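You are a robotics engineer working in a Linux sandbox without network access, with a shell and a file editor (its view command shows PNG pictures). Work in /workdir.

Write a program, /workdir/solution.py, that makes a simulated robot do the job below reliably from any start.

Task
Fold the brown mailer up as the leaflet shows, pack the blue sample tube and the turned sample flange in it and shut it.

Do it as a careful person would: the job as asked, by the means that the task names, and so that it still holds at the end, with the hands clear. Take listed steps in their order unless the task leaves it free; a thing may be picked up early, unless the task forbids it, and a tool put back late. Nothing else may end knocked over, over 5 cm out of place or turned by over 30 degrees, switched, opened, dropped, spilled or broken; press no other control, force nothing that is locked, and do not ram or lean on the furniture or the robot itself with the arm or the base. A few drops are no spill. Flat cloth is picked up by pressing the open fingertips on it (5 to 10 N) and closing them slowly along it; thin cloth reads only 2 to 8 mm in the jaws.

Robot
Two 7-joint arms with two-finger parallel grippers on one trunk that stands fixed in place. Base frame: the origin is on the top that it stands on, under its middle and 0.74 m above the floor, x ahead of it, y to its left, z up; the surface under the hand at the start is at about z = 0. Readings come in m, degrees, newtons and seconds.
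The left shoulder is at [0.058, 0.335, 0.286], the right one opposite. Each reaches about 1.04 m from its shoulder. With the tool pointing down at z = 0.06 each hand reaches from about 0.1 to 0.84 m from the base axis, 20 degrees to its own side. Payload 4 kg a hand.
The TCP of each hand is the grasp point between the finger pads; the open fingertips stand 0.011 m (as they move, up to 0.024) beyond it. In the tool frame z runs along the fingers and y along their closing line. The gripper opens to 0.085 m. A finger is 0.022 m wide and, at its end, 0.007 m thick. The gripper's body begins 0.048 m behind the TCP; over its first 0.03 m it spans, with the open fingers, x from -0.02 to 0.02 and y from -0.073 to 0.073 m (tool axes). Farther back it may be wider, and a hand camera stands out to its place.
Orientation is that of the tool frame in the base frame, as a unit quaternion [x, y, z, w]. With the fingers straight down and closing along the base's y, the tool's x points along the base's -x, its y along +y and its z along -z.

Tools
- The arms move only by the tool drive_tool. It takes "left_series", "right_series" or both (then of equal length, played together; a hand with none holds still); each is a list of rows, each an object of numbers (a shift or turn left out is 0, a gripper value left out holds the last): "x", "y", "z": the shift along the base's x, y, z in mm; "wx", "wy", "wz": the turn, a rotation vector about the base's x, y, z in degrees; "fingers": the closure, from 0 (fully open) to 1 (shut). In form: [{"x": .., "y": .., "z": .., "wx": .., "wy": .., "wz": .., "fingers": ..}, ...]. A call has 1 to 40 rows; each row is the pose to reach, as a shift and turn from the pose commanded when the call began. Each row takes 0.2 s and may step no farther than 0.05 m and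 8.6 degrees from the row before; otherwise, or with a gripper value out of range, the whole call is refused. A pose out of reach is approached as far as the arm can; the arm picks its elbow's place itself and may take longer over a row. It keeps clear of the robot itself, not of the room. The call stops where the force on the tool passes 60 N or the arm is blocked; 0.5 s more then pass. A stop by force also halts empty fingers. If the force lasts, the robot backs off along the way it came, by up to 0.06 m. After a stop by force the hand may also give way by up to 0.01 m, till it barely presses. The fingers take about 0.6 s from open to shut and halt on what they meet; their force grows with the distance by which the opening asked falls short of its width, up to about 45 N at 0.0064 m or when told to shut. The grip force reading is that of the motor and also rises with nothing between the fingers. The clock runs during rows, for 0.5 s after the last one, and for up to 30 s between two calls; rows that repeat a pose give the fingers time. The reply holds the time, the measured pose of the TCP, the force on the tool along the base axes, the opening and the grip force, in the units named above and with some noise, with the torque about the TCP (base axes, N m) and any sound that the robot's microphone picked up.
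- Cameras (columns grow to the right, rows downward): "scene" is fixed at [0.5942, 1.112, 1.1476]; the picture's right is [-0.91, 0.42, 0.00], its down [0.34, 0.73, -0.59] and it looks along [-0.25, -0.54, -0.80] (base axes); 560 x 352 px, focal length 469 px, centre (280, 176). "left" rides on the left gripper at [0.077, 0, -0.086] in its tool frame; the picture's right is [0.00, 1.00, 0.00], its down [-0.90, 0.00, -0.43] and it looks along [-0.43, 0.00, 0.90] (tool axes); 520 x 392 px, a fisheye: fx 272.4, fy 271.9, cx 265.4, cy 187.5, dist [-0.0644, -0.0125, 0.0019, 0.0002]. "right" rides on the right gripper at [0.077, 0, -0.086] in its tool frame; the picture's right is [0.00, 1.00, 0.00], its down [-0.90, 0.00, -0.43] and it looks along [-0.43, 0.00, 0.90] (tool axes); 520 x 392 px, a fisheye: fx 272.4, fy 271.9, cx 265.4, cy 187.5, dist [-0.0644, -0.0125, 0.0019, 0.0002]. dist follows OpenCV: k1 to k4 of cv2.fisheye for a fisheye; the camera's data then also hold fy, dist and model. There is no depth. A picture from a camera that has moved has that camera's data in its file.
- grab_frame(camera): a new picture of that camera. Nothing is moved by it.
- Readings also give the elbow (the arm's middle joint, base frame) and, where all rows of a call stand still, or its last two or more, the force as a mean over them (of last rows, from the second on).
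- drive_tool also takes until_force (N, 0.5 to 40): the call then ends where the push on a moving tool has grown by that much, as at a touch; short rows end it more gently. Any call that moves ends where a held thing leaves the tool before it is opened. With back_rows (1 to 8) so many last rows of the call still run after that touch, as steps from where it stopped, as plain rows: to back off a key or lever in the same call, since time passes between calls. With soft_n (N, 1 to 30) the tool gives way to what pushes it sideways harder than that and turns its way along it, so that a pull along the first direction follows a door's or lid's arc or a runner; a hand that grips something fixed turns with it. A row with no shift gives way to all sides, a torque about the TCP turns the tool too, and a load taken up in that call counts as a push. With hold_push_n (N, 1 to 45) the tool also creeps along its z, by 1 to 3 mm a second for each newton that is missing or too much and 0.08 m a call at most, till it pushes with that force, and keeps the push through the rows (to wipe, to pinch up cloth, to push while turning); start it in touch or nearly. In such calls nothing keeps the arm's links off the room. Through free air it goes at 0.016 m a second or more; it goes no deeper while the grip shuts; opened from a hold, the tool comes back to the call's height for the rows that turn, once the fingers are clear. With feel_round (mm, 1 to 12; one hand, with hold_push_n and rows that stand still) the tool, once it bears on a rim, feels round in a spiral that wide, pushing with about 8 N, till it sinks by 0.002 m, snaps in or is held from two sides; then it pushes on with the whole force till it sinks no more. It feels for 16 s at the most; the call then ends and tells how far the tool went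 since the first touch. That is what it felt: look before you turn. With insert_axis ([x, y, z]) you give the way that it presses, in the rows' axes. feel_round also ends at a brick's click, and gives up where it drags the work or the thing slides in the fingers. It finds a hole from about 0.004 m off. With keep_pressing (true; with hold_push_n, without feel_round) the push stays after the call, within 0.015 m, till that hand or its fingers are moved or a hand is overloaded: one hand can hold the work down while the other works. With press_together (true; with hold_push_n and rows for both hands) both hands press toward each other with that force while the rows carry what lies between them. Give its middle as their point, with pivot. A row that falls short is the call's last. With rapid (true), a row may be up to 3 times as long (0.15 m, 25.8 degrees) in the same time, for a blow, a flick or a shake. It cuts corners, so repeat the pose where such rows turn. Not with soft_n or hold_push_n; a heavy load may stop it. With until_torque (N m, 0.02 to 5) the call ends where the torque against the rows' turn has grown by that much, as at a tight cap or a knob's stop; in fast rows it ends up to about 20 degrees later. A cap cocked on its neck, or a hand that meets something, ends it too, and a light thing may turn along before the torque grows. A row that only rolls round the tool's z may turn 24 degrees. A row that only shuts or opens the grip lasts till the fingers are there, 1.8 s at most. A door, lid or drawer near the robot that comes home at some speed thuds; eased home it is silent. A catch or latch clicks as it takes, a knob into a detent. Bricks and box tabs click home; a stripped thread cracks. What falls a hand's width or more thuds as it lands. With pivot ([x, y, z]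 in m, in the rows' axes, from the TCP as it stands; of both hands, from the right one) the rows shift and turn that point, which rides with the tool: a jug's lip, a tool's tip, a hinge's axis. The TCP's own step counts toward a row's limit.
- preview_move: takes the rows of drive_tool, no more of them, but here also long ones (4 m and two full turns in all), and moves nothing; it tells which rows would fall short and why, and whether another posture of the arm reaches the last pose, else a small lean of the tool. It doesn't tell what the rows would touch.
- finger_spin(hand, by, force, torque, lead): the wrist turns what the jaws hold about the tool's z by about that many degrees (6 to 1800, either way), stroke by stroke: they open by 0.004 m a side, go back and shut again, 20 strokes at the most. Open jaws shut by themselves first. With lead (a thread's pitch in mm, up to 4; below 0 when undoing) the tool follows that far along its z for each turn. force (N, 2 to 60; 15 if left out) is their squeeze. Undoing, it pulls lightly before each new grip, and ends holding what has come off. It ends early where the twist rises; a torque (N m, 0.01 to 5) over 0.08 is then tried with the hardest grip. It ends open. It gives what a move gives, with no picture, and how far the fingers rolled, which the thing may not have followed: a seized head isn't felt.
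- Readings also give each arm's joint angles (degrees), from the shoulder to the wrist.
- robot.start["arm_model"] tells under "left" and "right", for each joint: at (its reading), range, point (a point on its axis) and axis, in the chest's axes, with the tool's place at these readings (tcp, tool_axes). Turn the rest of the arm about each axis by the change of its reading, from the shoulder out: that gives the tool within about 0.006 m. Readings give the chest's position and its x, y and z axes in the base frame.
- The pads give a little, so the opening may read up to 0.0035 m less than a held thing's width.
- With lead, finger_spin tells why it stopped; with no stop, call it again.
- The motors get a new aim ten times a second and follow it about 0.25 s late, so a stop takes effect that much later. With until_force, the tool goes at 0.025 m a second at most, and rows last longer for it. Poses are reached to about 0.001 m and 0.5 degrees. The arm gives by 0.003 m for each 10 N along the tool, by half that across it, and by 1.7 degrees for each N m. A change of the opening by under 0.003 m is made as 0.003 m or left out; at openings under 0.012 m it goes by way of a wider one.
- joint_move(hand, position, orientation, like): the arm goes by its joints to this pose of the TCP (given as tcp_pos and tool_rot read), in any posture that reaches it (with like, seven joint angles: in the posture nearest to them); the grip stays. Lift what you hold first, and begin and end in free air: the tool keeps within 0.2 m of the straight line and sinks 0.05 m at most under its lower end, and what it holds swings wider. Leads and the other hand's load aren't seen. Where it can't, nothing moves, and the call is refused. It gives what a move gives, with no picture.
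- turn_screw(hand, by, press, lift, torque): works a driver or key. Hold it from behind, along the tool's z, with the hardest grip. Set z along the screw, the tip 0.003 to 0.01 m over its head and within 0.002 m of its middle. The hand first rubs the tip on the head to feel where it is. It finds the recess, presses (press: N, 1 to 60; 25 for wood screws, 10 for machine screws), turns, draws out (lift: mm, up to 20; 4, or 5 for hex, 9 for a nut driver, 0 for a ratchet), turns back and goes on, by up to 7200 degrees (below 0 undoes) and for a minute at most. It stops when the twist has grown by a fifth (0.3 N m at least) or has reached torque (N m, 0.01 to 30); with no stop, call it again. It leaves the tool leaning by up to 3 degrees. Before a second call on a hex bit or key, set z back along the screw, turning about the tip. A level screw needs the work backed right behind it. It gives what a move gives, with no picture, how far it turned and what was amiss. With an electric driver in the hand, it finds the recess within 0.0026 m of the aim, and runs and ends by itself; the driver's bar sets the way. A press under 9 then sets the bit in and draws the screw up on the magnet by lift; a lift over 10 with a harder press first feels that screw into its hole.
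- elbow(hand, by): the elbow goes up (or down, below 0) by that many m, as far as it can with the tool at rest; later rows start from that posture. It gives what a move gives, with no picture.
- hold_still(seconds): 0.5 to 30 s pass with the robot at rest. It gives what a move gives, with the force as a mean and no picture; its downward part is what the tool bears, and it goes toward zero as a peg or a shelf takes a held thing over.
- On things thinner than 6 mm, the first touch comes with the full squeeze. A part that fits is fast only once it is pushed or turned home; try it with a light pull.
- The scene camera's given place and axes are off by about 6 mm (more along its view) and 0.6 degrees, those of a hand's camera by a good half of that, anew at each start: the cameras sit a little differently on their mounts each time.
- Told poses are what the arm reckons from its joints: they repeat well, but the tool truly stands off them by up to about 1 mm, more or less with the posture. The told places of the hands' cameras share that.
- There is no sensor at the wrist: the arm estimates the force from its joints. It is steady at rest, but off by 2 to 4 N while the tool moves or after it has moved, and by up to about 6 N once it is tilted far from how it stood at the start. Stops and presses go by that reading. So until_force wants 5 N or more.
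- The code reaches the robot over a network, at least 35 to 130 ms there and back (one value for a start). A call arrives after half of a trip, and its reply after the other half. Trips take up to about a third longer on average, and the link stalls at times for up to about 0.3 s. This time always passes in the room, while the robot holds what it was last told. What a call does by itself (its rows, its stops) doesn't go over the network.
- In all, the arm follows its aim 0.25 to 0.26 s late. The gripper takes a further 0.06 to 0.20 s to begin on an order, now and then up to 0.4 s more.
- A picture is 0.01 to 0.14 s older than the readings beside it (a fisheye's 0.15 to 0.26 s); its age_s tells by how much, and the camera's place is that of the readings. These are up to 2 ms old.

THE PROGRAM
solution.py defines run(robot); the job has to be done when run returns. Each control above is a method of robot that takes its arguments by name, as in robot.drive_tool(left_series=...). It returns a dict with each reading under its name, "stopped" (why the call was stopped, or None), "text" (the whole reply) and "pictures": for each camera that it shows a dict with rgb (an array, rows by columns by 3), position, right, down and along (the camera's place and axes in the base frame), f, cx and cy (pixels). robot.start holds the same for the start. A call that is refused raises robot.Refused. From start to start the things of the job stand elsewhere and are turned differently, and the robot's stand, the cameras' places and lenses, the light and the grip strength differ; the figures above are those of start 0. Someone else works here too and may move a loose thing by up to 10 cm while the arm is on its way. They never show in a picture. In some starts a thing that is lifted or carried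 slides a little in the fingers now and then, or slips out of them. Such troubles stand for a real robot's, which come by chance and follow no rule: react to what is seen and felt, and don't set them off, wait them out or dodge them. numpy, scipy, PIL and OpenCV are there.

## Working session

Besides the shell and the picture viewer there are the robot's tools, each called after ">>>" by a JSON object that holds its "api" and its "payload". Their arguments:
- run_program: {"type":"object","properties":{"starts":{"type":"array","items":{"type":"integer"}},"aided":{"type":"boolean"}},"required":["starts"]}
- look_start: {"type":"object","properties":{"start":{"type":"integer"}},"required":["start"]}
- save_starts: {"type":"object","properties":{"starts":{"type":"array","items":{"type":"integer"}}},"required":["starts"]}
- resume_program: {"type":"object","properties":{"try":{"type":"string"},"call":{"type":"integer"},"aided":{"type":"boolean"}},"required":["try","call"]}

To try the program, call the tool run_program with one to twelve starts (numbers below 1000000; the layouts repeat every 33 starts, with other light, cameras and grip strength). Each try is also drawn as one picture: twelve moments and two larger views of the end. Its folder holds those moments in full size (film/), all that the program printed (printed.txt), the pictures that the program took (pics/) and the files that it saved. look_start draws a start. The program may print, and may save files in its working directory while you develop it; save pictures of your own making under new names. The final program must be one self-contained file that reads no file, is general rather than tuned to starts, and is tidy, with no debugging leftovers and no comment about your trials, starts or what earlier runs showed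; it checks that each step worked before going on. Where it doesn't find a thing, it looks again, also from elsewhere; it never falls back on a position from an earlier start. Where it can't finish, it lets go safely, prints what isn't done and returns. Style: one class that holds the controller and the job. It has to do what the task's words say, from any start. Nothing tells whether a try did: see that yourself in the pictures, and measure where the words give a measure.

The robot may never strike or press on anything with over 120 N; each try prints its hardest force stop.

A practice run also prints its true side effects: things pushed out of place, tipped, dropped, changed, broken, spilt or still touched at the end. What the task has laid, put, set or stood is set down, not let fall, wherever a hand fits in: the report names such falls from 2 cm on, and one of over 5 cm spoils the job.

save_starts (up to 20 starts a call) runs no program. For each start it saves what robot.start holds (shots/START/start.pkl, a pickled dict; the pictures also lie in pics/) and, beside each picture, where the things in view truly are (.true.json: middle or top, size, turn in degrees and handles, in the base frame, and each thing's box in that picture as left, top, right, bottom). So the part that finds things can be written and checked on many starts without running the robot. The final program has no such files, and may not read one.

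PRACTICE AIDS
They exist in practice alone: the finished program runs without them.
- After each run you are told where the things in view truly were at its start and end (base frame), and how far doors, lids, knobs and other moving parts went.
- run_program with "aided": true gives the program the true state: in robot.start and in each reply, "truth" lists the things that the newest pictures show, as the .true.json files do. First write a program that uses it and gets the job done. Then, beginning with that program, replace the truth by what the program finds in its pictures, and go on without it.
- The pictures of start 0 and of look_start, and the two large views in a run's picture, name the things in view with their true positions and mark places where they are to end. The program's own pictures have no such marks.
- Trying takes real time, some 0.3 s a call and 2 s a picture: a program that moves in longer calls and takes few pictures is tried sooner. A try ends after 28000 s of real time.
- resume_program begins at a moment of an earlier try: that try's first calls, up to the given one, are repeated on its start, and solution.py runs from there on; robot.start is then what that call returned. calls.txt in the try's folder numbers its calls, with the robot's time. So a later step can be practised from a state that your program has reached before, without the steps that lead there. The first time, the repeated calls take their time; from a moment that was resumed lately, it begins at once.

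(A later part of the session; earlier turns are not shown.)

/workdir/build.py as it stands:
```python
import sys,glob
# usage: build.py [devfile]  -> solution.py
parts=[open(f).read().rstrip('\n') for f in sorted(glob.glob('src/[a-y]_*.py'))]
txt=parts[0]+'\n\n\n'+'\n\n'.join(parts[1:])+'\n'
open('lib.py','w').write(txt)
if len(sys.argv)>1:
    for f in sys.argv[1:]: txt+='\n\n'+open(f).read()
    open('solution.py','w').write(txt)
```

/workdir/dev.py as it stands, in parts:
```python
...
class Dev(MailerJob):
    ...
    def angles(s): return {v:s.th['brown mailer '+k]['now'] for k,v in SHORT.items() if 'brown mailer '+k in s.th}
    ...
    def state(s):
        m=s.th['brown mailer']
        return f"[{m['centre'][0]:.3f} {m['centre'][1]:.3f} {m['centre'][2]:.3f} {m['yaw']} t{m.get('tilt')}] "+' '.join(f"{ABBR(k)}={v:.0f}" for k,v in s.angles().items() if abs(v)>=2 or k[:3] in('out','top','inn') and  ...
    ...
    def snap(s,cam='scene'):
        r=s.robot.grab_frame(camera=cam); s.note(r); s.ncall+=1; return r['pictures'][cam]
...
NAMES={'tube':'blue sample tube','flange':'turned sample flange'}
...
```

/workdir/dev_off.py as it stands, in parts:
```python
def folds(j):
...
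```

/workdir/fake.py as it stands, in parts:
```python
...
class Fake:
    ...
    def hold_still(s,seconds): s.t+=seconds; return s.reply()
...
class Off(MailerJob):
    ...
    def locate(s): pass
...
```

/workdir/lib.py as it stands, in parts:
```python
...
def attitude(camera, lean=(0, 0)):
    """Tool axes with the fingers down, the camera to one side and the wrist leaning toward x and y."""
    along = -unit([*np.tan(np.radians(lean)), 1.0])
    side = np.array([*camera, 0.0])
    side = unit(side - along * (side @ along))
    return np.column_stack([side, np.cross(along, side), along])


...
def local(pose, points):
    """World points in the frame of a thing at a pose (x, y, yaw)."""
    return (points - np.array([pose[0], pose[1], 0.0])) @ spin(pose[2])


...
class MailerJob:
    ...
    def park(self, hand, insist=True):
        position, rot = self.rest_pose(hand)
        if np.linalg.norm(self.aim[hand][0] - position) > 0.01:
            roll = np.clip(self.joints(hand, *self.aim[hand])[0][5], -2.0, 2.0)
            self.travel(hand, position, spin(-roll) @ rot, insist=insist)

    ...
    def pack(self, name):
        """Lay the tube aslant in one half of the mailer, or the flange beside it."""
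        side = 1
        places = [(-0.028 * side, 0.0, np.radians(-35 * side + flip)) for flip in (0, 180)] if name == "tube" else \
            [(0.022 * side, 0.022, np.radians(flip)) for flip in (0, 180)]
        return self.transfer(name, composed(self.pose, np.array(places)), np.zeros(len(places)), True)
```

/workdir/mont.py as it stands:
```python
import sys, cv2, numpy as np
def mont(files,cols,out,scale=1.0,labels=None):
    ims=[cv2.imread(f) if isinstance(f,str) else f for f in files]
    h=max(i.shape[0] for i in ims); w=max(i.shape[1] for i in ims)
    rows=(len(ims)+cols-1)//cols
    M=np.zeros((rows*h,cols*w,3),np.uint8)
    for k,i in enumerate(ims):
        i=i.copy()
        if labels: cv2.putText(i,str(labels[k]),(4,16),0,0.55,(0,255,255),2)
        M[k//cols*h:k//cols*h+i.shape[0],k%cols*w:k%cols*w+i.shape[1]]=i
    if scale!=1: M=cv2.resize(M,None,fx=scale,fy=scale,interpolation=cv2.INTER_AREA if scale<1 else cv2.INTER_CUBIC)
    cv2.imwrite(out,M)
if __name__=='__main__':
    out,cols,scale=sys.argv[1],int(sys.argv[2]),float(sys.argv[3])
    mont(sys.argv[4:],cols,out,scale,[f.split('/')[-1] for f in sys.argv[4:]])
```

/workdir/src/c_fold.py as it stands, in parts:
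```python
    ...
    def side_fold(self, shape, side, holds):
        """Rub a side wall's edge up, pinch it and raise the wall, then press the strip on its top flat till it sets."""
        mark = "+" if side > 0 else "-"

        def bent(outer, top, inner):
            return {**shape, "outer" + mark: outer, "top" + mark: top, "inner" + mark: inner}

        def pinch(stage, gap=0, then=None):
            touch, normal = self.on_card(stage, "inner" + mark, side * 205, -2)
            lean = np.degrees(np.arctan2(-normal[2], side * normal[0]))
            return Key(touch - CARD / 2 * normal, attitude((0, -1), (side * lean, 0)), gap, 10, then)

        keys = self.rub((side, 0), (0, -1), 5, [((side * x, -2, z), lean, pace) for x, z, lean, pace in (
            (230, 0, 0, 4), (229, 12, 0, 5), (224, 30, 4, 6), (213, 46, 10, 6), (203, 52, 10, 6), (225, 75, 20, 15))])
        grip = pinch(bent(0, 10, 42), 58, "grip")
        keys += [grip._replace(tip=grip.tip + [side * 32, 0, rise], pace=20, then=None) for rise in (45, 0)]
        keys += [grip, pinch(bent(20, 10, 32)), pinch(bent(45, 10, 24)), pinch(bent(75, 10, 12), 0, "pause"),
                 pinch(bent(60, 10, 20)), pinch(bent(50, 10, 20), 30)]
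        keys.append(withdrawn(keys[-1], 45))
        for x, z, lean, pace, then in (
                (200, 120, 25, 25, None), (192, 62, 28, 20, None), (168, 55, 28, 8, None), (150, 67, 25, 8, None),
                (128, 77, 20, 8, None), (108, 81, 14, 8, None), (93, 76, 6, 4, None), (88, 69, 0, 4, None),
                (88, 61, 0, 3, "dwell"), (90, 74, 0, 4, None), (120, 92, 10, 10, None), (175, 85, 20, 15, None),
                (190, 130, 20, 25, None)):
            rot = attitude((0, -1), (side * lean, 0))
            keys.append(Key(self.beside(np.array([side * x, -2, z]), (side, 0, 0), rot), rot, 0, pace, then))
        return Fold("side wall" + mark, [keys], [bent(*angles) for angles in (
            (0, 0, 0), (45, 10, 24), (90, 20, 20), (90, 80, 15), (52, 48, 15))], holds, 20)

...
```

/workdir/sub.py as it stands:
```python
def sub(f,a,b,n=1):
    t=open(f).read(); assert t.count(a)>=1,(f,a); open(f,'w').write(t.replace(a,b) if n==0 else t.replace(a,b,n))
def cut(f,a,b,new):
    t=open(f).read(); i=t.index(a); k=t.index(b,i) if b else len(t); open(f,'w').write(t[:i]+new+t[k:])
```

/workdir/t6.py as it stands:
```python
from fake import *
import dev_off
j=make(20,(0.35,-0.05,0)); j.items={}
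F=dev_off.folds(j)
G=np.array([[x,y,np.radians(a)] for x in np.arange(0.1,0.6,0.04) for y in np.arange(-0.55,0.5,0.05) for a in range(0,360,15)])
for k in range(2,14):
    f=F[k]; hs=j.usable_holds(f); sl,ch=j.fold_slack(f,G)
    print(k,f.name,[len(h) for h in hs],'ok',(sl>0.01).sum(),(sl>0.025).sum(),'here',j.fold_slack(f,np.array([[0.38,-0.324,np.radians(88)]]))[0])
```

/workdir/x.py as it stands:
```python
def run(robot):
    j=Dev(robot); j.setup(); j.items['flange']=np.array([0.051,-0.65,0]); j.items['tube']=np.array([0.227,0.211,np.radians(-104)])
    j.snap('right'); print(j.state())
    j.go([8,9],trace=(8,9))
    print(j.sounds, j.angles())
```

```bash
cd /workdir && head -24 runs/045_start20/printed.txt | cut -c1-200
```

```text
[0.379 -0.324 0.002 88.0 t0] b=87 lid=-24 fe-=90 fe+=79 be-=90 be+=72 o-=90 t-=89 i-=90
1 side wall+ left slack [0.029] 258,-2,30 hold -40,-60,34 97,-1,26 26,3,-97
7 k1[258,-2,-2] 258,-2,0 op0 F 2,1,4 H9 [0.380 -0.324 0.002 88.0 t0] f=88 b=87 lid=-24 fe-=90 fe+=79 be-=90 be+=72 o-=90 t-=89 i-=90 o+=0 t+=0 i+=0
8 k2[238,-2,0] 240,-2,0 op0 F 4,1,3 H10 
9 k3[238,-2,0] 242,-3,0 op0 F 6,2,4 H8 -0.325
10 k4[238,-2,0] 243,-3,0 op0 F 7,2,5 H9 -0.326
11 k5[237,-2,12] 241,-2,9 op0 F 7,4,-1 H9 -0.327 o+=1 t+=3 i+=3
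12 k6[232,-2,29] 236,-2,28 op0 F 6,3,-1 H8 o+=2 t+=11 i+=11
13 k7[221,-2,44] 223,-2,44 op0 F 6,3,2 H9 o+=-0 t+=20 i+=25
14 k8[211,-2,50] 212,-2,50 op0 F 5,2,1 H9 b=88 t+=21 i+=37
15 k9[233,-2,72] 232,-2,72 op0 F -1,3,0 H8 o+=0 t+=5 i+=14
16 k10[225,-2,73] 225,-2,73 op59 F 1,3,0 H9 
17 k11[225,-2,28] 224,-2,28 op59 F 1,2,1 H8 
18 k12[193,-2,28] 193,-3,27 op59 F 1,2,1 H8 t+=8 i+=17
19 k13[193,-2,28] 190,-3,28 op3 F -3,2,1 H8 -0.325 o+=6 t+=15 i+=30
20 k14[183,-2,54] 183,-2,53 op3 F -2,2,-4 H10 -0.323 0.003 t1] o+=22 t+=14 i+=25
21 k15[158,-2,83] 158,-2,81 op3 F 2,0,-3 H10 -0.324 0.004 fe+=85 be+=84 o+=48 t+=10 i+=20
22 k16[116,-2,101] 117,-3,99 op3 F 1,1,-4 H13 0.005 t2] fe+=88 be+=88 o+=79 t+=6 i+=11
23 k17[137,-2,94] 137,-3,93 op3 F -1,0,-4 H12 0.004 t1] fe+=87 be+=86 o+=64 t+=8 i+=17
24 k18[153,-2,87] 152,-2,87 op30 F 0,2,1 H7 0.002 t0] fe+=85 be+=84 o+=48 i+=16
25 k19[161,-2,131] 161,-3,132 op30 F 1,4,0 H7 b=87 be+=81 o+=35 t+=7 i+=15
26 k20[207,-2,116] 207,-2,117 op0 F 0,2,1 H8 fe+=83
27 k21[199,-2,58] 200,-3,58 op0 F 3,4,4 H8 fe+=79 be+=72 o+=4 t+=21 i+=47
28 k22[175,-2,51] 174,-3,54 op0 F 2,4,4 H8 o+=-0 t+=16 i+=84
```

```bash
cd /workdir && cat > e.py <<'E'
from sub import *
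f='src/c_fold.py'
sub(f,'''pinch(bent(75, 10, 12), 0, "pause"),''','''pinch(bent(80, 7, 10), 0, "dwell"),''')
cut(f,'                (200, 120, 25, 25, None)','            rot = attitude((0, -1), (side * lean, 0))','''                (235, 125, 25, 25, None), (230, 32, 30, 25, None), (176, 34, 30, 15, None), (158, 57, 28, 8, None),
                (136, 72, 22, 8, None), (111, 78, 14, 6, None), (104, 73, 8, 3, None), (97, 69, 4, 3, None),
                (89, 67, 0, 3, None), (88, 61, 0, 3, "dwell"), (90, 74, 0, 4, None), (120, 92, 10, 10, None),
                (175, 85, 20, 15, None), (190, 130, 20, 25, None)):
''')
E
python e.py && python build.py dev.py x.py && python t6.py | sed -n 5,8p
```

```text
6 side wall- [22] ok 180 0 here [0.018]
7 inner wall- [4] ok 220 108 here [0.022]
8 side wall+ [11] ok 179 93 here [0.029]
9 inner wall+ [11] ok 307 153 here [0.045]
```

>>> {"api": "resume_program", "payload": {"try": "042_start20", "call": 254, "aided": true}}

```text
start 20: the program ran to its end; ended at 689 s after 71 calls; force stops 0; side effects: none; picture: runs/046_start20/film.png
truly, at the start (base frame, m): brown mailer middle [0.242, -0.069, 0.002], turned -166.0 degrees; blue sample tube middle [0.227, 0.211, 0.01], turned -104.0 degrees; brown mailer inside top [0.243, -0.073, 0.003], turned -166.0 degrees; turned sample flange middle [0.01, -0.205, 0.009], turned 124.0 degrees; brown mailer left front ear middle [0.342, 0.048, 0.002], turned to -0.0 degrees (shut 90.0, open 0.0); leaflet middle [0.579, -0.062, 0.133], turned -87.0 degrees; brown mailer left inner wall middle [0.439, -0.019, 0.002], turned to 0.0 degrees (shut 90.0, open 0.0); brown mailer left wall top middle [0.406, -0.027, 0.002], turned to 0.0 degrees (shut 90.0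, open 0.0); brown mailer left outer wall middle [0.372, -0.036, 0.002], turned to -0.0 degrees (shut 90.0, open 0.0); brown mailer left lid wing middle [0.398, -0.215, 0.002], turned to 0.0 degrees (shut 90.0, open 0.0); brown mailer lid middle [0.286, -0.243, 0.002], turned to -0.0 degrees (shut 90.0, open 0.0); brown mailer tuck flap middle [0.307, -0.326, 0.002], turned to -0.0 degrees (shut 90.0, open 0.0); brown mailer front wall middle [0.219, 0.018, 0.002], turned to 0.0 degrees (shut 90.0, open 0.0); brown mailer left back ear middle [0.386, -0.125, 0.002], turned to 0.0 degrees (shut 90.0, open 0.0); brown mailer back wall middle [0.264, -0.157, 0.002], turned to -0.0 degrees (shut 90.0, open 0.0); brown mailer right lid wing middle [0.174, -0.272, 0.002], turned to 0.0 degrees (shut 90.0, open 0.0)
truly, at the end (base frame, m): brown mailer middle [0.382, -0.326, 0.002], turned 88.0 degrees; blue sample tube middle [0.227, 0.211, 0.01], turned -104.0 degrees; brown mailer inside top [0.378, -0.326, 0.003], turned 88.0 degrees; turned sample flange middle [0.051, -0.65, 0.009], turned 79.0 degrees; brown mailer right wall top middle [0.386, -0.226, 0.065], turned to 86.7 degrees (shut 90.0, open 0.0); brown mailer left wall top middle [0.378, -0.426, 0.065], turned to 89.2 degrees (shut 90.0, open 0.0); brown mailer right lid wing middle [0.302, -0.207, 0.117], turned to 0.1 degrees (shut 90.0, open 0.0); brown mailer left front ear middle [0.411, -0.427, 0.032], turned to 89.5 degrees (shut 90.0, open 0.0); brown mailer front wall middle [0.441, -0.328, 0.033], turned to 88.9 degrees (shut 90.0, open 0.0); brown mailer left inner wall middle [0.378, -0.422, 0.034], turned to 90.1 degrees (shut 90.0, open 0.0); brown mailer right inner wall middle [0.386,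 -0.229, 0.034], turned to 92.6 degrees (shut 90.0, open 0.0); brown mailer right outer wall middle [0.386, -0.222, 0.033], turned to 89.6 degrees (shut 90.0, open 0.0); brown mailer left outer wall middle [0.378, -0.429, 0.033], turned to 89.6 degrees (shut 90.0, open 0.0); brown mailer right front ear middle [0.419, -0.227, 0.032], turned to 89.5 degrees (shut 90.0, open 0.0); brown mailer right back ear middle [0.352, -0.224, 0.032], turned to 89.5 degrees (shut 90.0, open 0.0); brown mailer left back ear middle [0.345, -0.425, 0.032], turned to 89.5 degrees (shut 90.0, open 0.0)
truly, parts that move: brown mailer left front ear turns from 90 (shut) to 0 (open) degrees: -0 at the start, -0 to 89.5 on the way, 89.5 at the end; brown mailer left inner wall turns from 90 (shut) to 0 (open) degrees: 0 at the start, 0 to 90.1 on the way, 90.1 at the end; brown mailer left wall top turns from 90 (shut) to 0 (open) degrees: 0 at the start, 0 to 89.4 on the way, 89.2 at the end; brown mailer left outer wall turns from 90 (shut) to 0 (open) degrees: -0 at the start, -0 to 89.6 on the way, 89.6 at the end; brown mailer left lid wing turns from 90 (shut) to 0 (open) degrees: 0 at the start, 0 to 0.1 on the way, 0.1 at the end; brown mailer lid turns from 90 (shut) to 0 (open) degrees: -0 at the start, -23.6 to -0 on the way, -23.6 at the end; brown mailer tuck flap turns from 90 (shut) to 0 (open) degrees: -0 at the start, -0 to -0 on the way, -0 at the end; brown mailer front wall turns from 90 (shut) to 0 (open) degrees: 0 at the start, 0 to 88.9 on the way, 88.9 at the end
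p0 F 1,2,0 H6 fe+=85 o+=47
30 k23[165,-2,53] 165,-3,53 op0 F 2,2,0 H6 fe+=86 be+=85 o+=56 t+=9
31 k24[143,-2,69] 143,-3,69 op0 F 1,3,1 H7 fe+=87 be+=87 o+=67 t+=10 i+=16
32 k25[119,-2,76] 119,-3,76 op0 F 1,2,1 H6 fe+=89 be+=89 o+=84
33 k26[112,-2,72] 112,-3,73 op0 F 4,2,2 H6 fe+=90 be+=90 o+=90 t+=11
34 k27[105,-2,68] 108,-3,71 op0 F 8,0,6 H5 -0.326 t+=22 i+=21
35 k28[97,-2,67] 102,-3,70 op0 F 11,2,7 H4 [0.381 -0.329 t+=39 i+=19
36 k29[96,-2,61] 99,-3,67 op0 F 10,4,10 H4 t+=77 i+=15
38 k30[98,-2,74] 98,-2,74 op0 F 1,1,0 H6 [0.380 -0.327 fe+=89 be+=89 o+=87 t+=56 i+=14
39 k31[128,-2,90] 128,-2,90 op0 F 0,3,0 H6 fe+=86 be+=86 o+=56 t+=50
40 k32[183,-2,82] 183,-3,82 op0 F -1,2,0 H5 -0.326 fe+=85 be+=85 o+=50 t+=48
41 k33[198,-2,127] 198,-3,127 op0 F 0,3,-1 H6 b=88
43 locate: off [1. 2.] 0.0 [0.380 -0.326 0.002 88.0 t0] f=88 b=88 lid=-24 fe-=90 fe+=85 be-=90 be+=85 o-=90 t-=89 i-=90 o+=50 t+=48 i+=14
43 inner wall+ left slack [0.045] 198,-2,124 hold -65,-60,34 -100,0,0 0,3,-100
52 k1[194,-2,72] 194,-2,72 op52 F 2,2,0 H9 [0.381
53 k2[139,-2,72] 138,-3,72 op55 F 1,2,1 H9 fe+=87 be+=86 o+=61 t+=56 i+=15
54 k3[112,-2,68] 112,-2,67 op55 F 3,3,-1 H9 fe+=88 be+=88 o+=77 t+=60 i+=16
55 k4[93,-2,60] 93,-3,60 op58 F 2,4,1 H9 fe+=89 be+=89 o+=89 t+=64 i+=17
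56 k5[84,-2,52] 84,-2,52 op52 F 0,1,2 H9 fe+=90 be+=90 o+=90 t+=76 i+=21
57 k6[86,-2,44] 86,-2,45 op47 F 0,2,2 H8 fe+=89 be+=89 o+=89 t+=90 i+=24
58 k7[88,-2,35] 88,-3,36 op40 F 2,1,4 H8 o+=88 t+=98 i+=33
59 k8[90,-2,23] 89,-3,24 op37 F -1,1,3 H8 o+=89 i+=49
60 k9[92,-2,13] 91,-3,13 op32 F -1,2,1 H8 i+=60
61 k10[97,-2,12] 95,-3,13 op23 F -5,0,1 H9 -0.325 t+=87 i+=79
62 k11[100,-2,11] 101,-3,13 op9 F 1,1,6 H9 [0.382 fe+=90 be+=90 o+=90 t+=73 i+=107
63 k12[100,-2,14] 101,-3,14 op80 F 0,0,-1 H8 t+=79 i+=100
64 k13[100,-2,90] 100,-3,89 op80 F 1,3,-2 H9 -0.326
65 k14[100,-2,85] 100,-3,85 op0 F 2,2,-1 H8 t+=80
66 k15[100,-2,70] 100,-3,69 op0 F 1,2,1 H7 
   !! 683.8 heard: click, click
67 k16[100,-2,54] 99,-3,66 op0 F 5,4,16 H7 t+=87 i+=93
68 k17[100,-2,70] 100,-3,70 op0 F 0,0,0 H9 
69 k18[100,-2,120] 101,-3,119 op0 F 0,2,0 H6 
71 locate: off [2. 0.] 0.0 [0.382 -0.326 0.002 88.0 t0] f=89 b=88 lid=-24 fe-=90 fe+=90 be-=90 be+=90 o-=90 t-=89 i-=90 o+=90 t+=87 i+=93
['heard: click, click'] {'front': 88.9, 'back': 87.6, 'lid': -23.6, 'front ear-': 89.5, 'front ear+': 89.5, 'back ear-': 89.5, 'back ear+': 89.5, 'outer-': 89.6, 'top-': 89.2, 'inner-': 90.1, 'outer+': 89.6, 'top+': 86.7, 'inner+': 92.6, 'wing-': 0.1, 'wing+': 0.1}
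```

```bash
cd /workdir && sed -n 17,30p runs/046_start20/printed.txt | cut -c1-200
```

```text
21 k15[158,-2,83] 158,-2,82 op3 F -1,0,-2 H12 0.004 fe+=85 be+=83 o+=47 t+=12 i+=19
22 k16[111,-2,102] 111,-3,100 op3 F 3,1,-4 H13 89.0 t2] fe+=89 be+=89 o+=83 t+=5 i+=8
24 k17[137,-2,94] 136,-3,93 op3 F -1,0,0 H10 -0.325 t1] fe+=87 be+=86 o+=63 t+=9 i+=16
25 k18[153,-2,87] 153,-3,88 op30 F 2,2,0 H9 [0.380 0.002 88.0 t0] fe+=85 be+=84 o+=49 t+=8 i+=14
26 k19[161,-2,131] 161,-3,131 op30 F 1,2,1 H7 b=87 fe+=84 o+=44
27 k20[242,-2,121] 242,-2,121 op0 F 1,2,-1 H9 
28 k21[237,-2,28] 236,-3,27 op0 F 1,2,0 H8 
29 k22[183,-2,30] 183,-2,30 op0 F 1,2,0 H6 fe+=85 o+=47
30 k23[165,-2,53] 165,-3,53 op0 F 2,2,0 H6 fe+=86 be+=85 o+=56 t+=9
31 k24[143,-2,69] 143,-3,69 op0 F 1,3,1 H7 fe+=87 be+=87 o+=67 t+=10 i+=16
32 k25[119,-2,76] 119,-3,76 op0 F 1,2,1 H6 fe+=89 be+=89 o+=84
33 k26[112,-2,72] 112,-3,73 op0 F 4,2,2 H6 fe+=90 be+=90 o+=90 t+=11
34 k27[105,-2,68] 108,-3,71 op0 F 8,0,6 H5 -0.326 t+=22 i+=21
35 k28[97,-2,67] 102,-3,70 op0 F 11,2,7 H4 [0.381 -0.329 t+=39 i+=19
```

```bash
cd /workdir && tail -1 runs/046_start20/calls.txt && cat > x.py <<'E'
def run(robot):
    j=Dev(robot); j.setup(); j.items['flange']=np.array([0.051,-0.65,0]); j.items['tube']=np.array([0.227,0.211,np.radians(-104)])
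    j.snap('right'); print(j.state())
    j.go([10,11,12],trace=(10,12))
    j.snap('scene')
E
python build.py dev.py x.py
```

```text
325 688.6 s drive_tool
```

>>> {"api": "resume_program", "payload": {"try": "046_start20", "call": 325, "aided": true}}

```text
start 20: the program ran to its end; ended at 863 s after 70 calls; force stops 0; side effects: none; picture: runs/047_start20/film.png
truly, at the start (base frame, m): brown mailer middle [0.242, -0.069, 0.002], turned -166.0 degrees; blue sample tube middle [0.227, 0.211, 0.01], turned -104.0 degrees; brown mailer inside top [0.243, -0.073, 0.003], turned -166.0 degrees; turned sample flange middle [0.01, -0.205, 0.009], turned 124.0 degrees; brown mailer left front ear middle [0.342, 0.048, 0.002], turned to -0.0 degrees (shut 90.0, open 0.0); leaflet middle [0.579, -0.062, 0.133], turned -87.0 degrees; brown mailer left inner wall middle [0.439, -0.019, 0.002], turned to 0.0 degrees (shut 90.0, open 0.0); brown mailer left wall top middle [0.406, -0.027, 0.002], turned to 0.0 degrees (shut 90.0, open 0.0); brown mailer left outer wall middle [0.372, -0.036, 0.002], turned to -0.0 degrees (shut 90.0, open 0.0); brown mailer left lid wing middle [0.398, -0.215, 0.002], turned to 0.0 degrees (shut 90.0, open 0.0); brown mailer lid middle [0.286, -0.243, 0.002], turned to -0.0 degrees (shut 90.0, open 0.0); brown mailer tuck flap middle [0.307, -0.326, 0.002], turned to -0.0 degrees (shut 90.0, open 0.0); brown mailer front wall middle [0.219, 0.018, 0.002], turned to 0.0 degrees (shut 90.0, open 0.0); brown mailer left back ear middle [0.386, -0.125, 0.002], turned to 0.0 degrees (shut 90.0, open 0.0); brown mailer back wall middle [0.264, -0.157, 0.002], turned to -0.0 degrees (shut 90.0, open 0.0); brown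 mailer right lid wing middle [0.174, -0.272, 0.002], turned to 0.0 degrees (shut 90.0, open 0.0)
truly, at the end (base frame, m): brown mailer middle [0.292, -0.108, 0.002], turned -103.0 degrees; blue sample tube middle [0.227, 0.211, 0.01], turned -104.0 degrees; brown mailer inside top [0.295, -0.109, 0.003], turned -103.0 degrees; turned sample flange middle [0.051, -0.65, 0.009], turned 79.0 degrees; brown mailer tuck flap middle [0.409, -0.135, 0.182], turned to 56.8 degrees (shut 90.0, open 0.0); brown mailer left wall top middle [0.314, -0.01, 0.065], turned to 88.9 degrees (shut 90.0, open 0.0); brown mailer left front ear middle [0.281, -0.003, 0.032], turned to 89.5 degrees (shut 90.0, open 0.0); brown mailer left inner wall middle [0.313, -0.014, 0.034], turned to 90.4 degrees (shut 90.0, open 0.0); brown mailer left outer wall middle [0.315, -0.007, 0.033], turned to 89.6 degrees (shut 90.0, open 0.0); brown mailer left back ear middle [0.346, -0.018, 0.032], turned to 89.5 degrees (shut 90.0, open 0.0); brown mailer front wall middle [0.233, -0.095, 0.033], turned to 88.9 degrees (shut 90.0, open 0.0); brown mailer left lid wing middle [0.388, -0.033, 0.125], turned to 83.6 degrees (shut 90.0, open 0.0); brown mailer lid middle [0.384, -0.129, 0.11], turned to -36.4 degrees (shut 90.0, open 0.0); brown mailer right lid wing middle [0.346, -0.217, 0.125], turned to 85.5 degrees (shut 90.0, open 0.0); brown mailer back wall middle [0.35, -0.121, 0.033], turned to 88.9 degrees (shut 90.0, open 0.0); brown mailer right wall top middle [0.269, -0.206, 0.065], turned to 86.7 degrees (shut 90.0, open 0.0)
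truly, parts that move: brown mailer left front ear turns from 90 (shut) to 0 (open) degrees: -0 at the start, -0 to 89.5 on the way, 89.5 at the end; brown mailer left inner wall turns from 90 (shut) to 0 (open) degrees: 0 at the start, 0 to 90.5 on the way, 90.4 at the end; brown mailer left wall top turns from 90 (shut) to 0 (open) degrees: 0 at the start, 0 to 89.4 on the way, 88.9 at the end; brown mailer left outer wall turns from 90 (shut) to 0 (open) degrees: -0 at the start, -0 to 89.6 on the way, 89.6 at the end; brown mailer left lid wing turns from 90 (shut) to 0 (open) degrees: 0 at the start, 0 to 142.1 on the way, 83.6 at the end; brown mailer lid turns from 90 (shut) to 0 (open) degrees: -0 at the start, -64.4 to -0 on the way, -36.4 at the end; brown mailer tuck flap turns from 90 (shut) to 0 (open) degrees: -0 at the start, -0 to 102 on the way, 56.8 at the end; brown mailer front wall turns from 90 (shut) to 0 (open) degrees: 0 at the start, 0 to 89.4 on the way, 88.9 at the end
=89 fe-=90 fe+=90 be-=90 be+=90 o-=90 t-=89 i-=90 o+=90 t+=87 i+=93
1 locate: off [0. 0.] 0.0 [0.382 -0.326 0.002 88.0 t0] f=89 fe-=90 fe+=90 be-=90 be+=90 o-=90 t-=89 i-=90 o+=90 t+=87 i+=93
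1 t689 lead [array([ 0.29 , -0.11 ,  4.538])]
14 locate: off [ 0. -0.] 0.0 [0.290 -0.110 0.002 -100.0 t0] f=89 b=89 lid=-24 fe-=90 fe+=90 be-=90 be+=90 o-=90 t-=89 i-=90 o+=90 t+=87 i+=93
14 wing+ right slack [0.] 162,132,157 hold 0,105,159 -98,-8,-17 19,-41,-89
23 k1[130,111,111] 130,112,110 op0 F 3,1,1 H1 [0.288 -0.110 0.002 -100.0 t0] f=89 b=90 lid=-26 tuck=3 fe-=90 fe+=90 be-=90 be+=90 o-=90 t-=89 i-=90 o+=90 t+=87 i+=93
24 k2[130,96,117] 131,98,117 op0 F 2,2,-1 H1 [0.287 w+=3
25 k3[136,80,120] 137,82,119 op0 F 2,3,0 H2 [0.282 -0.108 0.006 -102.0 t2] tuck=5 w+=15
26 k4[124,67,127] 125,69,126 op0 F 5,2,1 H1 [0.284 -0.106 0.005 w+=42
27 k5[106,56,132] 107,57,131 op0 F 5,4,1 H2 w+=79
28 k6[87,48,132] 88,48,132 op0 F 5,0,0 H2 [0.286 -0.107 0.004 -101.0 t1] tuck=4 w+=112
29 k7[71,60,126] 71,61,126 op0 F 3,0,1 H0 [0.289 -0.109 0.002 -100.0 t0] tuck=3 w+=146
31 k8[87,48,132] 87,49,131 op0 F 3,2,-1 H0 w+=114
32 k9[124,65,129] 126,66,129 op0 F 2,0,0 H0 w+=86
33 k10[154,70,181] 155,71,181 op0 F 2,2,-1 H1 
35 locate: off [-2.  0.] -1.0 [0.288 -0.110 0.002 -101.0 t0] f=89 b=90 lid=-26 tuck=12 fe-=90 fe+=90 be-=90 be+=90 o-=90 t-=89 i-=90 o+=90 t+=87 i+=93 w+=86
35 wing- left slack [0.014] -162,132,157 hold 0,105,159 100,0,0 0,-42,-91
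48 locate: off [3. 0.] 0.0 [0.291 -0.110 0.002 -101.0 t0] f=89 b=90 lid=-26 tuck=11 fe-=90 fe+=90 be-=90 be+=90 o-=90 t-=89 i-=90 o+=90 t+=87 i+=93 w-=84 w+=86
48 tuck flap right slack [0.042] 0,128,256 hold -65,-60,34 -88,2,-47 47,3,-88
57 k1[0,116,197] 0,117,197 op61 F 0,0,1 H12 [0.291 -0.111 0.003 -101.0 t1] lid=-25 tuck=11 w-=84
58 k2[0,116,197] 0,116,195 op3 F 0,-1,-1 H12 lid=-28 tuck=14
59 k3[0,131,184] -1,130,183 op3 F 0,-4,0 H12 [0.292 0.002 t0] f=88 b=88 lid=-34 tuck=36
60 k4[0,143,167] 0,144,167 op3 F 0,-1,3 H10 b=87 lid=-45 tuck=58
61 k5[0,148,149] -1,150,151 op3 F 2,1,5 H11 lid=-54 tuck=81
62 k6[0,150,131] 0,152,133 op3 F 1,4,6 H9 [0.291 b=88 lid=-63 tuck=102
64 k7[0,141,158] 0,141,157 op3 F 1,0,1 H10 b=89 lid=-52 tuck=79
65 k8[0,126,180] 0,125,179 op3 F 0,-2,0 H8 lid=-39 tuck=57
66 k9[0,126,180] 0,126,180 op40 F 2,0,-1 H11 lid=-37
67 k10[0,107,237] 0,107,237 op40 F 1,0,0 H8 
69 locate: off [1. 2.] -2.0 [0.292 -0.108 0.002 -103.0 t0] f=89 b=89 lid=-36 tuck=57 fe-=90 fe+=90 be-=90 be+=90 o-=90 t-=89 i-=90 o+=90 t+=87 i+=93 w-=84 w+=86
```

```bash
cd /workdir && cat > x.py <<'E'
def run(robot):
    j=Dev(robot); j.setup(); j.items['flange']=np.array([0.051,-0.65,0]); j.items['tube']=np.array([0.227,0.211,np.radians(-104)])
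    F=j.folds(); j.shape=F[13].shapes[0]
    for n in ('tube','flange'):
        j.refind=lambda *a:True
        print(j.pack(n)); j.snap('scene'); j.locate()
        t=j.th[NAMES[n]]; print(n,local(j.pose,np.array(t['centre'])),t['yaw']-np.degrees(j.pose[2]))
    j.items={}
    j.go([13],trace=(13,))
    j.park('left'); j.park('right'); j.robot.hold_still(seconds=5)
    j.snap('scene'); print(j.angles())
E
python build.py dev.py x.py
```

```text
(no output)
```

>>> {"api": "resume_program", "payload": {"try": "047_start20", "call": 395, "aided": true}}

```text
start 20: the program ran to its end; ended at 985 s after 60 calls; force stops 0; side effects: none; picture: runs/048_start20/film.png
truly, at the start (base frame, m): brown mailer middle [0.242, -0.069, 0.002], turned -166.0 degrees; blue sample tube middle [0.227, 0.211, 0.01], turned -104.0 degrees; brown mailer inside top [0.243, -0.073, 0.003], turned -166.0 degrees; turned sample flange middle [0.01, -0.205, 0.009], turned 124.0 degrees; brown mailer left front ear middle [0.342, 0.048, 0.002], turned to -0.0 degrees (shut 90.0, open 0.0); leaflet middle [0.579, -0.062, 0.133], turned -87.0 degrees; brown mailer left inner wall middle [0.439, -0.019, 0.002], turned to 0.0 degrees (shut 90.0, open 0.0); brown mailer left wall top middle [0.406, -0.027, 0.002], turned to 0.0 degrees (shut 90.0, open 0.0); brown mailer left outer wall middle [0.372, -0.036, 0.002], turned to -0.0 degrees (shut 90.0, open 0.0); brown mailer left lid wing middle [0.398, -0.215, 0.002], turned to 0.0 degrees (shut 90.0, open 0.0); brown mailer lid middle [0.286, -0.243, 0.002], turned to -0.0 degrees (shut 90.0, open 0.0); brown mailer tuck flap middle [0.307, -0.326, 0.002], turned to -0.0 degrees (shut 90.0, open 0.0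); brown mailer front wall middle [0.219, 0.018, 0.002], turned to 0.0 degrees (shut 90.0, open 0.0); brown mailer left back ear middle [0.386, -0.125, 0.002], turned to 0.0 degrees (shut 90.0, open 0.0); brown mailer back wall middle [0.264, -0.157, 0.002], turned to -0.0 degrees (shut 90.0, open 0.0); brown mailer right lid wing middle [0.174, -0.272, 0.002], turned to 0.0 degrees (shut 90.0, open 0.0)
truly, at the end (base frame, m): brown mailer middle [0.314, -0.11, 0.002], turned -110.0 degrees; blue sample tube middle [0.326, -0.077, 0.013], turned -150.0 degrees; brown mailer inside top [0.318, -0.112, 0.003], turned -110.0 degrees; tape measure middle [0.54, 0.51, 0.033], turned -120.0 degrees
truly, parts that move: brown mailer left front ear turns from 90 (shut) to 0 (open) degrees: -0 at the start, -0 to 89.8 on the way, 89.5 at the end; brown mailer left inner wall turns from 90 (shut) to 0 (open) degrees: 0 at the start, 0 to 91 on the way, 91 at the end; brown mailer left wall top turns from 90 (shut) to 0 (open) degrees: 0 at the start, 0 to 89.2 on the way, 88.4 at the end; brown mailer left outer wall turns from 90 (shut) to 0 (open) degrees: -0 at the start, -0 to 90.3 on the way, 89.6 at the end; brown mailer left lid wing turns from 90 (shut) to 0 (open) degrees: 0 at the start, 0 to 142.1 on the way, 89 at the end; brown mailer lid turns from 90 (shut) to 0 (open) degrees: -0 at the start, -64.4 to 89.9 on the way, 89.9 at the end; brown mailer tuck flap turns from 90 (shut) to 0 (open) degrees: -0 at the start, -0 to 111 on the way, 89.7 at the end; brown mailer front wall turns from 90 (shut) to 0 (open) degrees: 0 at the start, 0 to 89.4 on the way, 89.2 at the end
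0 t863 pack ['tube']
True
12 locate: off [7. 0.] -4.0 [0.299 -0.108 0.002 -107.0 t0] f=89 b=89 lid=-37 tuck=57 fe-=90 be-=90 be+=90 o-=90 t-=89 i-=90 o+=90 t+=87 i+=93 w-=84 w+=86
tube [-0.033 -0.003  0.013] -31.0
12 t888 pack ['flange']
True
26 locate: off [15. -2.] -3.0 [0.314 -0.110 0.002 -110.0 t0] f=89 b=89 lid=-36 tuck=57 fe-=90 be-=90 be+=90 o-=90 t-=88 i-=91 o+=90 t+=87 i+=93 w-=84 w+=85
flange [0.02  0.022 0.012] 257.0
26 lid right slack [0.026] 0,129,203 hold -107,-8,66 -87,0,-50 50,0,-87
35 k1[0,92,143] 0,92,143 op82 F 1,0,-1 H19 [0.314 -0.110 0.002 -110.0 t0] f=89 b=89 lid=-36 tuck=61 fe-=90 be-=90 be+=90 o-=90 t-=88 i-=91 o+=90 t+=87 i+=93 w-=84 w+=85
36 k2[0,83,151] 0,84,151 op82 F 1,1,-1 H19 lid=-33 tuck=60
37 k3[0,53,168] 0,54,169 op83 F 1,1,-2 H19 b=90 lid=-20 tuck=59
38 k4[0,23,172] 0,24,173 op83 F 1,1,-2 H19 b=91
39 k5[0,-7,163] 0,-6,164 op83 F 1,3,-1 H19 lid=18
40 k6[0,-32,144] 0,-30,145 op83 F 2,3,-1 H19 lid=35 w-=87 w+=87
41 k7[0,-47,122] 0,-45,123 op83 F -1,3,2 H19 lid=48 w-=88 w+=88
42 k8[0,-36,117] 0,-36,117 op57 F 1,-1,1 H19 lid=50 tuck=68
43 k9[0,-30,111] 0,-30,112 op48 F 1,-2,2 H19 lid=52 tuck=90 w-=89
44 k10[0,-25,107] 0,-25,109 op37 F 2,-2,3 H19 b=90 lid=53 tuck=111
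45 k11[0,-29,98] -1,-29,101 op37 F 0,-3,4 H19 lid=59
46 k12[0,-33,89] -1,-33,91 op38 F 2,-2,3 H19 lid=65 tuck=108
47 k13[0,-49,87] 0,-47,89 op63 F 3,2,3 H19 f=88 tuck=103
48 k14[0,-54,78] 0,-53,80 op62 F 2,-1,5 H18 f=89 lid=77 tuck=100 w+=89
49 k15[0,-56,60] -1,-55,62 op62 F 1,0,4 H18 lid=89 tuck=90
51 k16[0,-53,81] 0,-53,81 op62 F -1,0,0 H18 lid=90
52 k17[0,-60,151] 0,-59,151 op62 F 1,1,-2 H18 b=91
   !! 965.1 stopped in row 3 (left hand): the held thing left the tool; the commanded pose is now the measured one
54 locate: off [0. 0.] 0.0 [0.314 -0.110 0.002 -110.0 t0] f=89 b=91 lid=90 tuck=90 fe-=90 be-=90 be+=90 o-=90 t-=88 i-=91 o+=90 t+=87 i+=93 w-=89 w+=89
{'front': 89.2, 'back': 91.1, 'lid': 89.9, 'tuck': 89.7, 'front ear-': 89.5, 'back ear-': 89.5, 'back ear+': 89.5, 'outer-': 89.6, 'top-': 88.4, 'inner-': 91.0, 'outer+': 89.6, 'top+': 86.7, 'inner+': 92.6, 'wing-': 89.0, 'wing+': 89.0}
```

View /workdir/runs/048_start20/film.png

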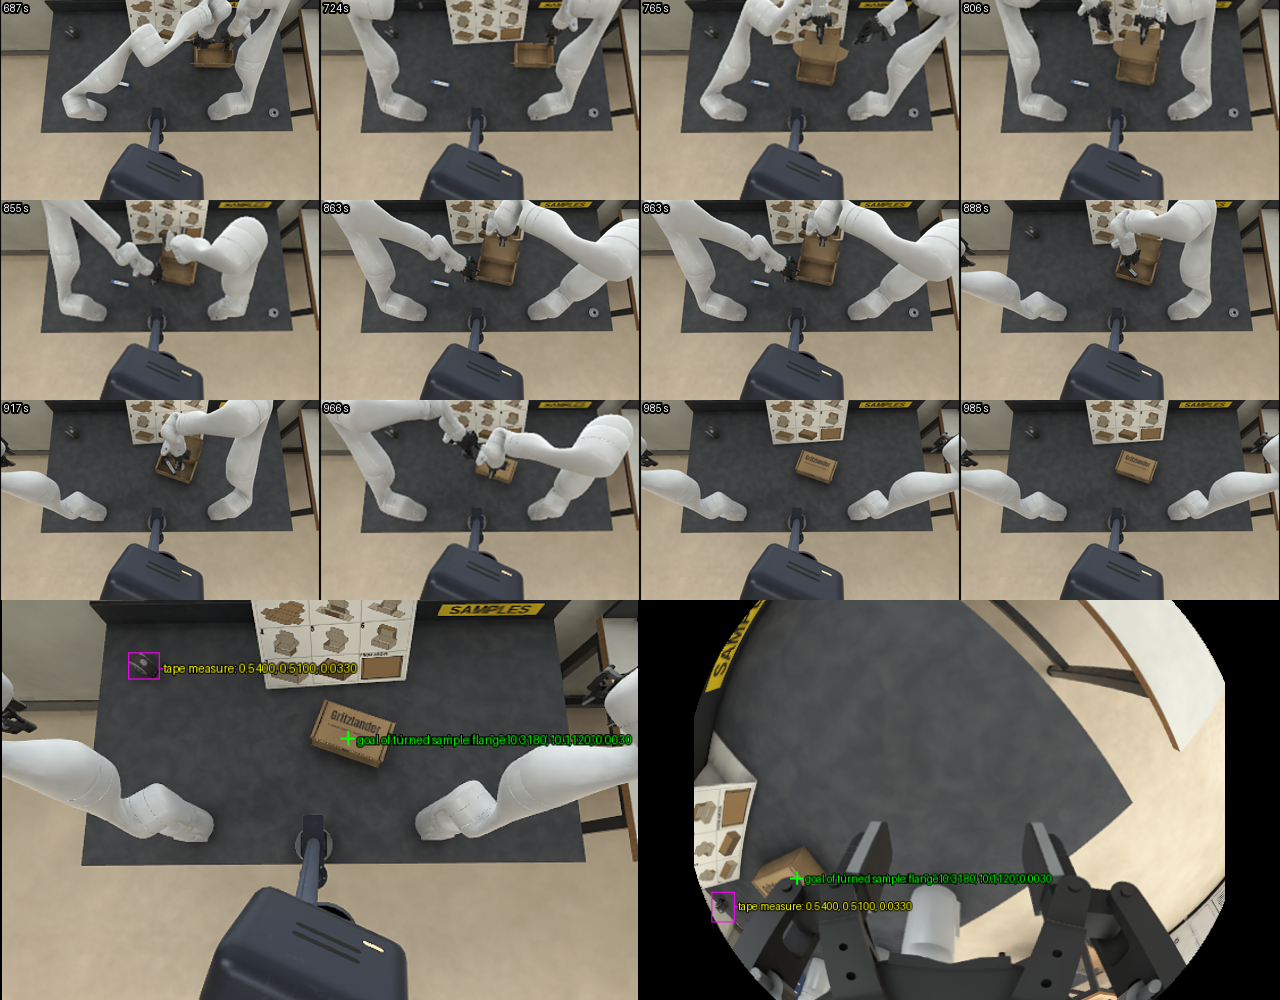

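```bash
cd /workdir
cat cam.py tbl.py off.py | head -80; python - <<'E'
from PIL import Image
ims=[Image.open(f'shots/{i}/pics/000_scene.png') for i in range(12)]
M=Image.new('RGB',(1680,352*4))
for k,im in enumerate(ims): M.paste(im,(560*(k%3),352*(k//3)))
M.save('v/m.png')
E
```

```text
import numpy as np, cv2, pickle
def project(p,X):
    d=np.asarray(X,float)-p['position']; x=d@p['right']; y=d@p['down']; z=d@p['along']
    if p.get('model')=='fisheye':
        r=np.hypot(x,y)+1e-12; t=np.arctan2(r,z); k=p['dist']; t2=t*t
        td=t*(1+t2*(k[0]+t2*(k[1]+t2*(k[2]+t2*k[3]))))
        td=np.where(t<1.35,td,50)
        return np.stack([p['cx']+p['f']*td*x/r,p['cy']+p['fy']*td*y/r],-1)
    z=np.maximum(z,1e-6)
    return np.stack([p['cx']+p['f']*x/z,p['cy']+p['f']*y/z],-1)
def plane(p,o,ex,ey,W,H,res):
    g=np.stack(np.meshgrid((np.arange(W)-(W-1)/2)*res,(np.arange(H)-(H-1)/2)*res),-1)
    X=np.array(o)+g[...,:1]*np.array(ex)+g[...,1:]*np.array(ey)
    uv=project(p,X).astype(np.float32)
    return cv2.remap(p['rgb'][...,::-1],uv[...,0],uv[...,1],cv2.INTER_CUBIC)
# quick table pose per layout from the start pictures (dev only)
from cam import *; from lay import truth, poly; from mont import mont
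import json
out={}; ims=[]
for i in range(33):
    s=pickle.load(open(f'shots/{i}/start.pkl','rb'))
    im=plane(s['pictures']['scene'],[0.35,0.1,0],[0,-1,0],[-1,0,0],400,240,0.005)
    for c in ('left','right'):
        j=plane(s['pictures'][c],[0.35,0.1,0],[0,-1,0],[-1,0,0],400,240,0.005); m=(im.sum(2)==0); im[m]=j[m]
    ims.append(cv2.convertScaleAbs(im,alpha=1.3))
mont(ims,5,'v/a.png',0.95,list(range(33)))
import pickle,time,sys
from lib import *
from lay import truth
from mont import mont
np.set_printoptions(precision=3,suppress=True,linewidth=200)
class R:
    class Refused(Exception): pass
def job(i,table=None):
    r=R(); r.start=pickle.load(open(f'shots/{i}/start.pkl','rb')); j=MailerJob(r); th=truth(i)
    P=lambda n:np.array([*th[n]['centre'][:2],np.radians(th[n]['yaw'])])
    j.leaflet=P('leaflet'); j.pose=P('brown mailer'); j.table=np.array(table or [0.35,-0.05,0.])
    return j
```

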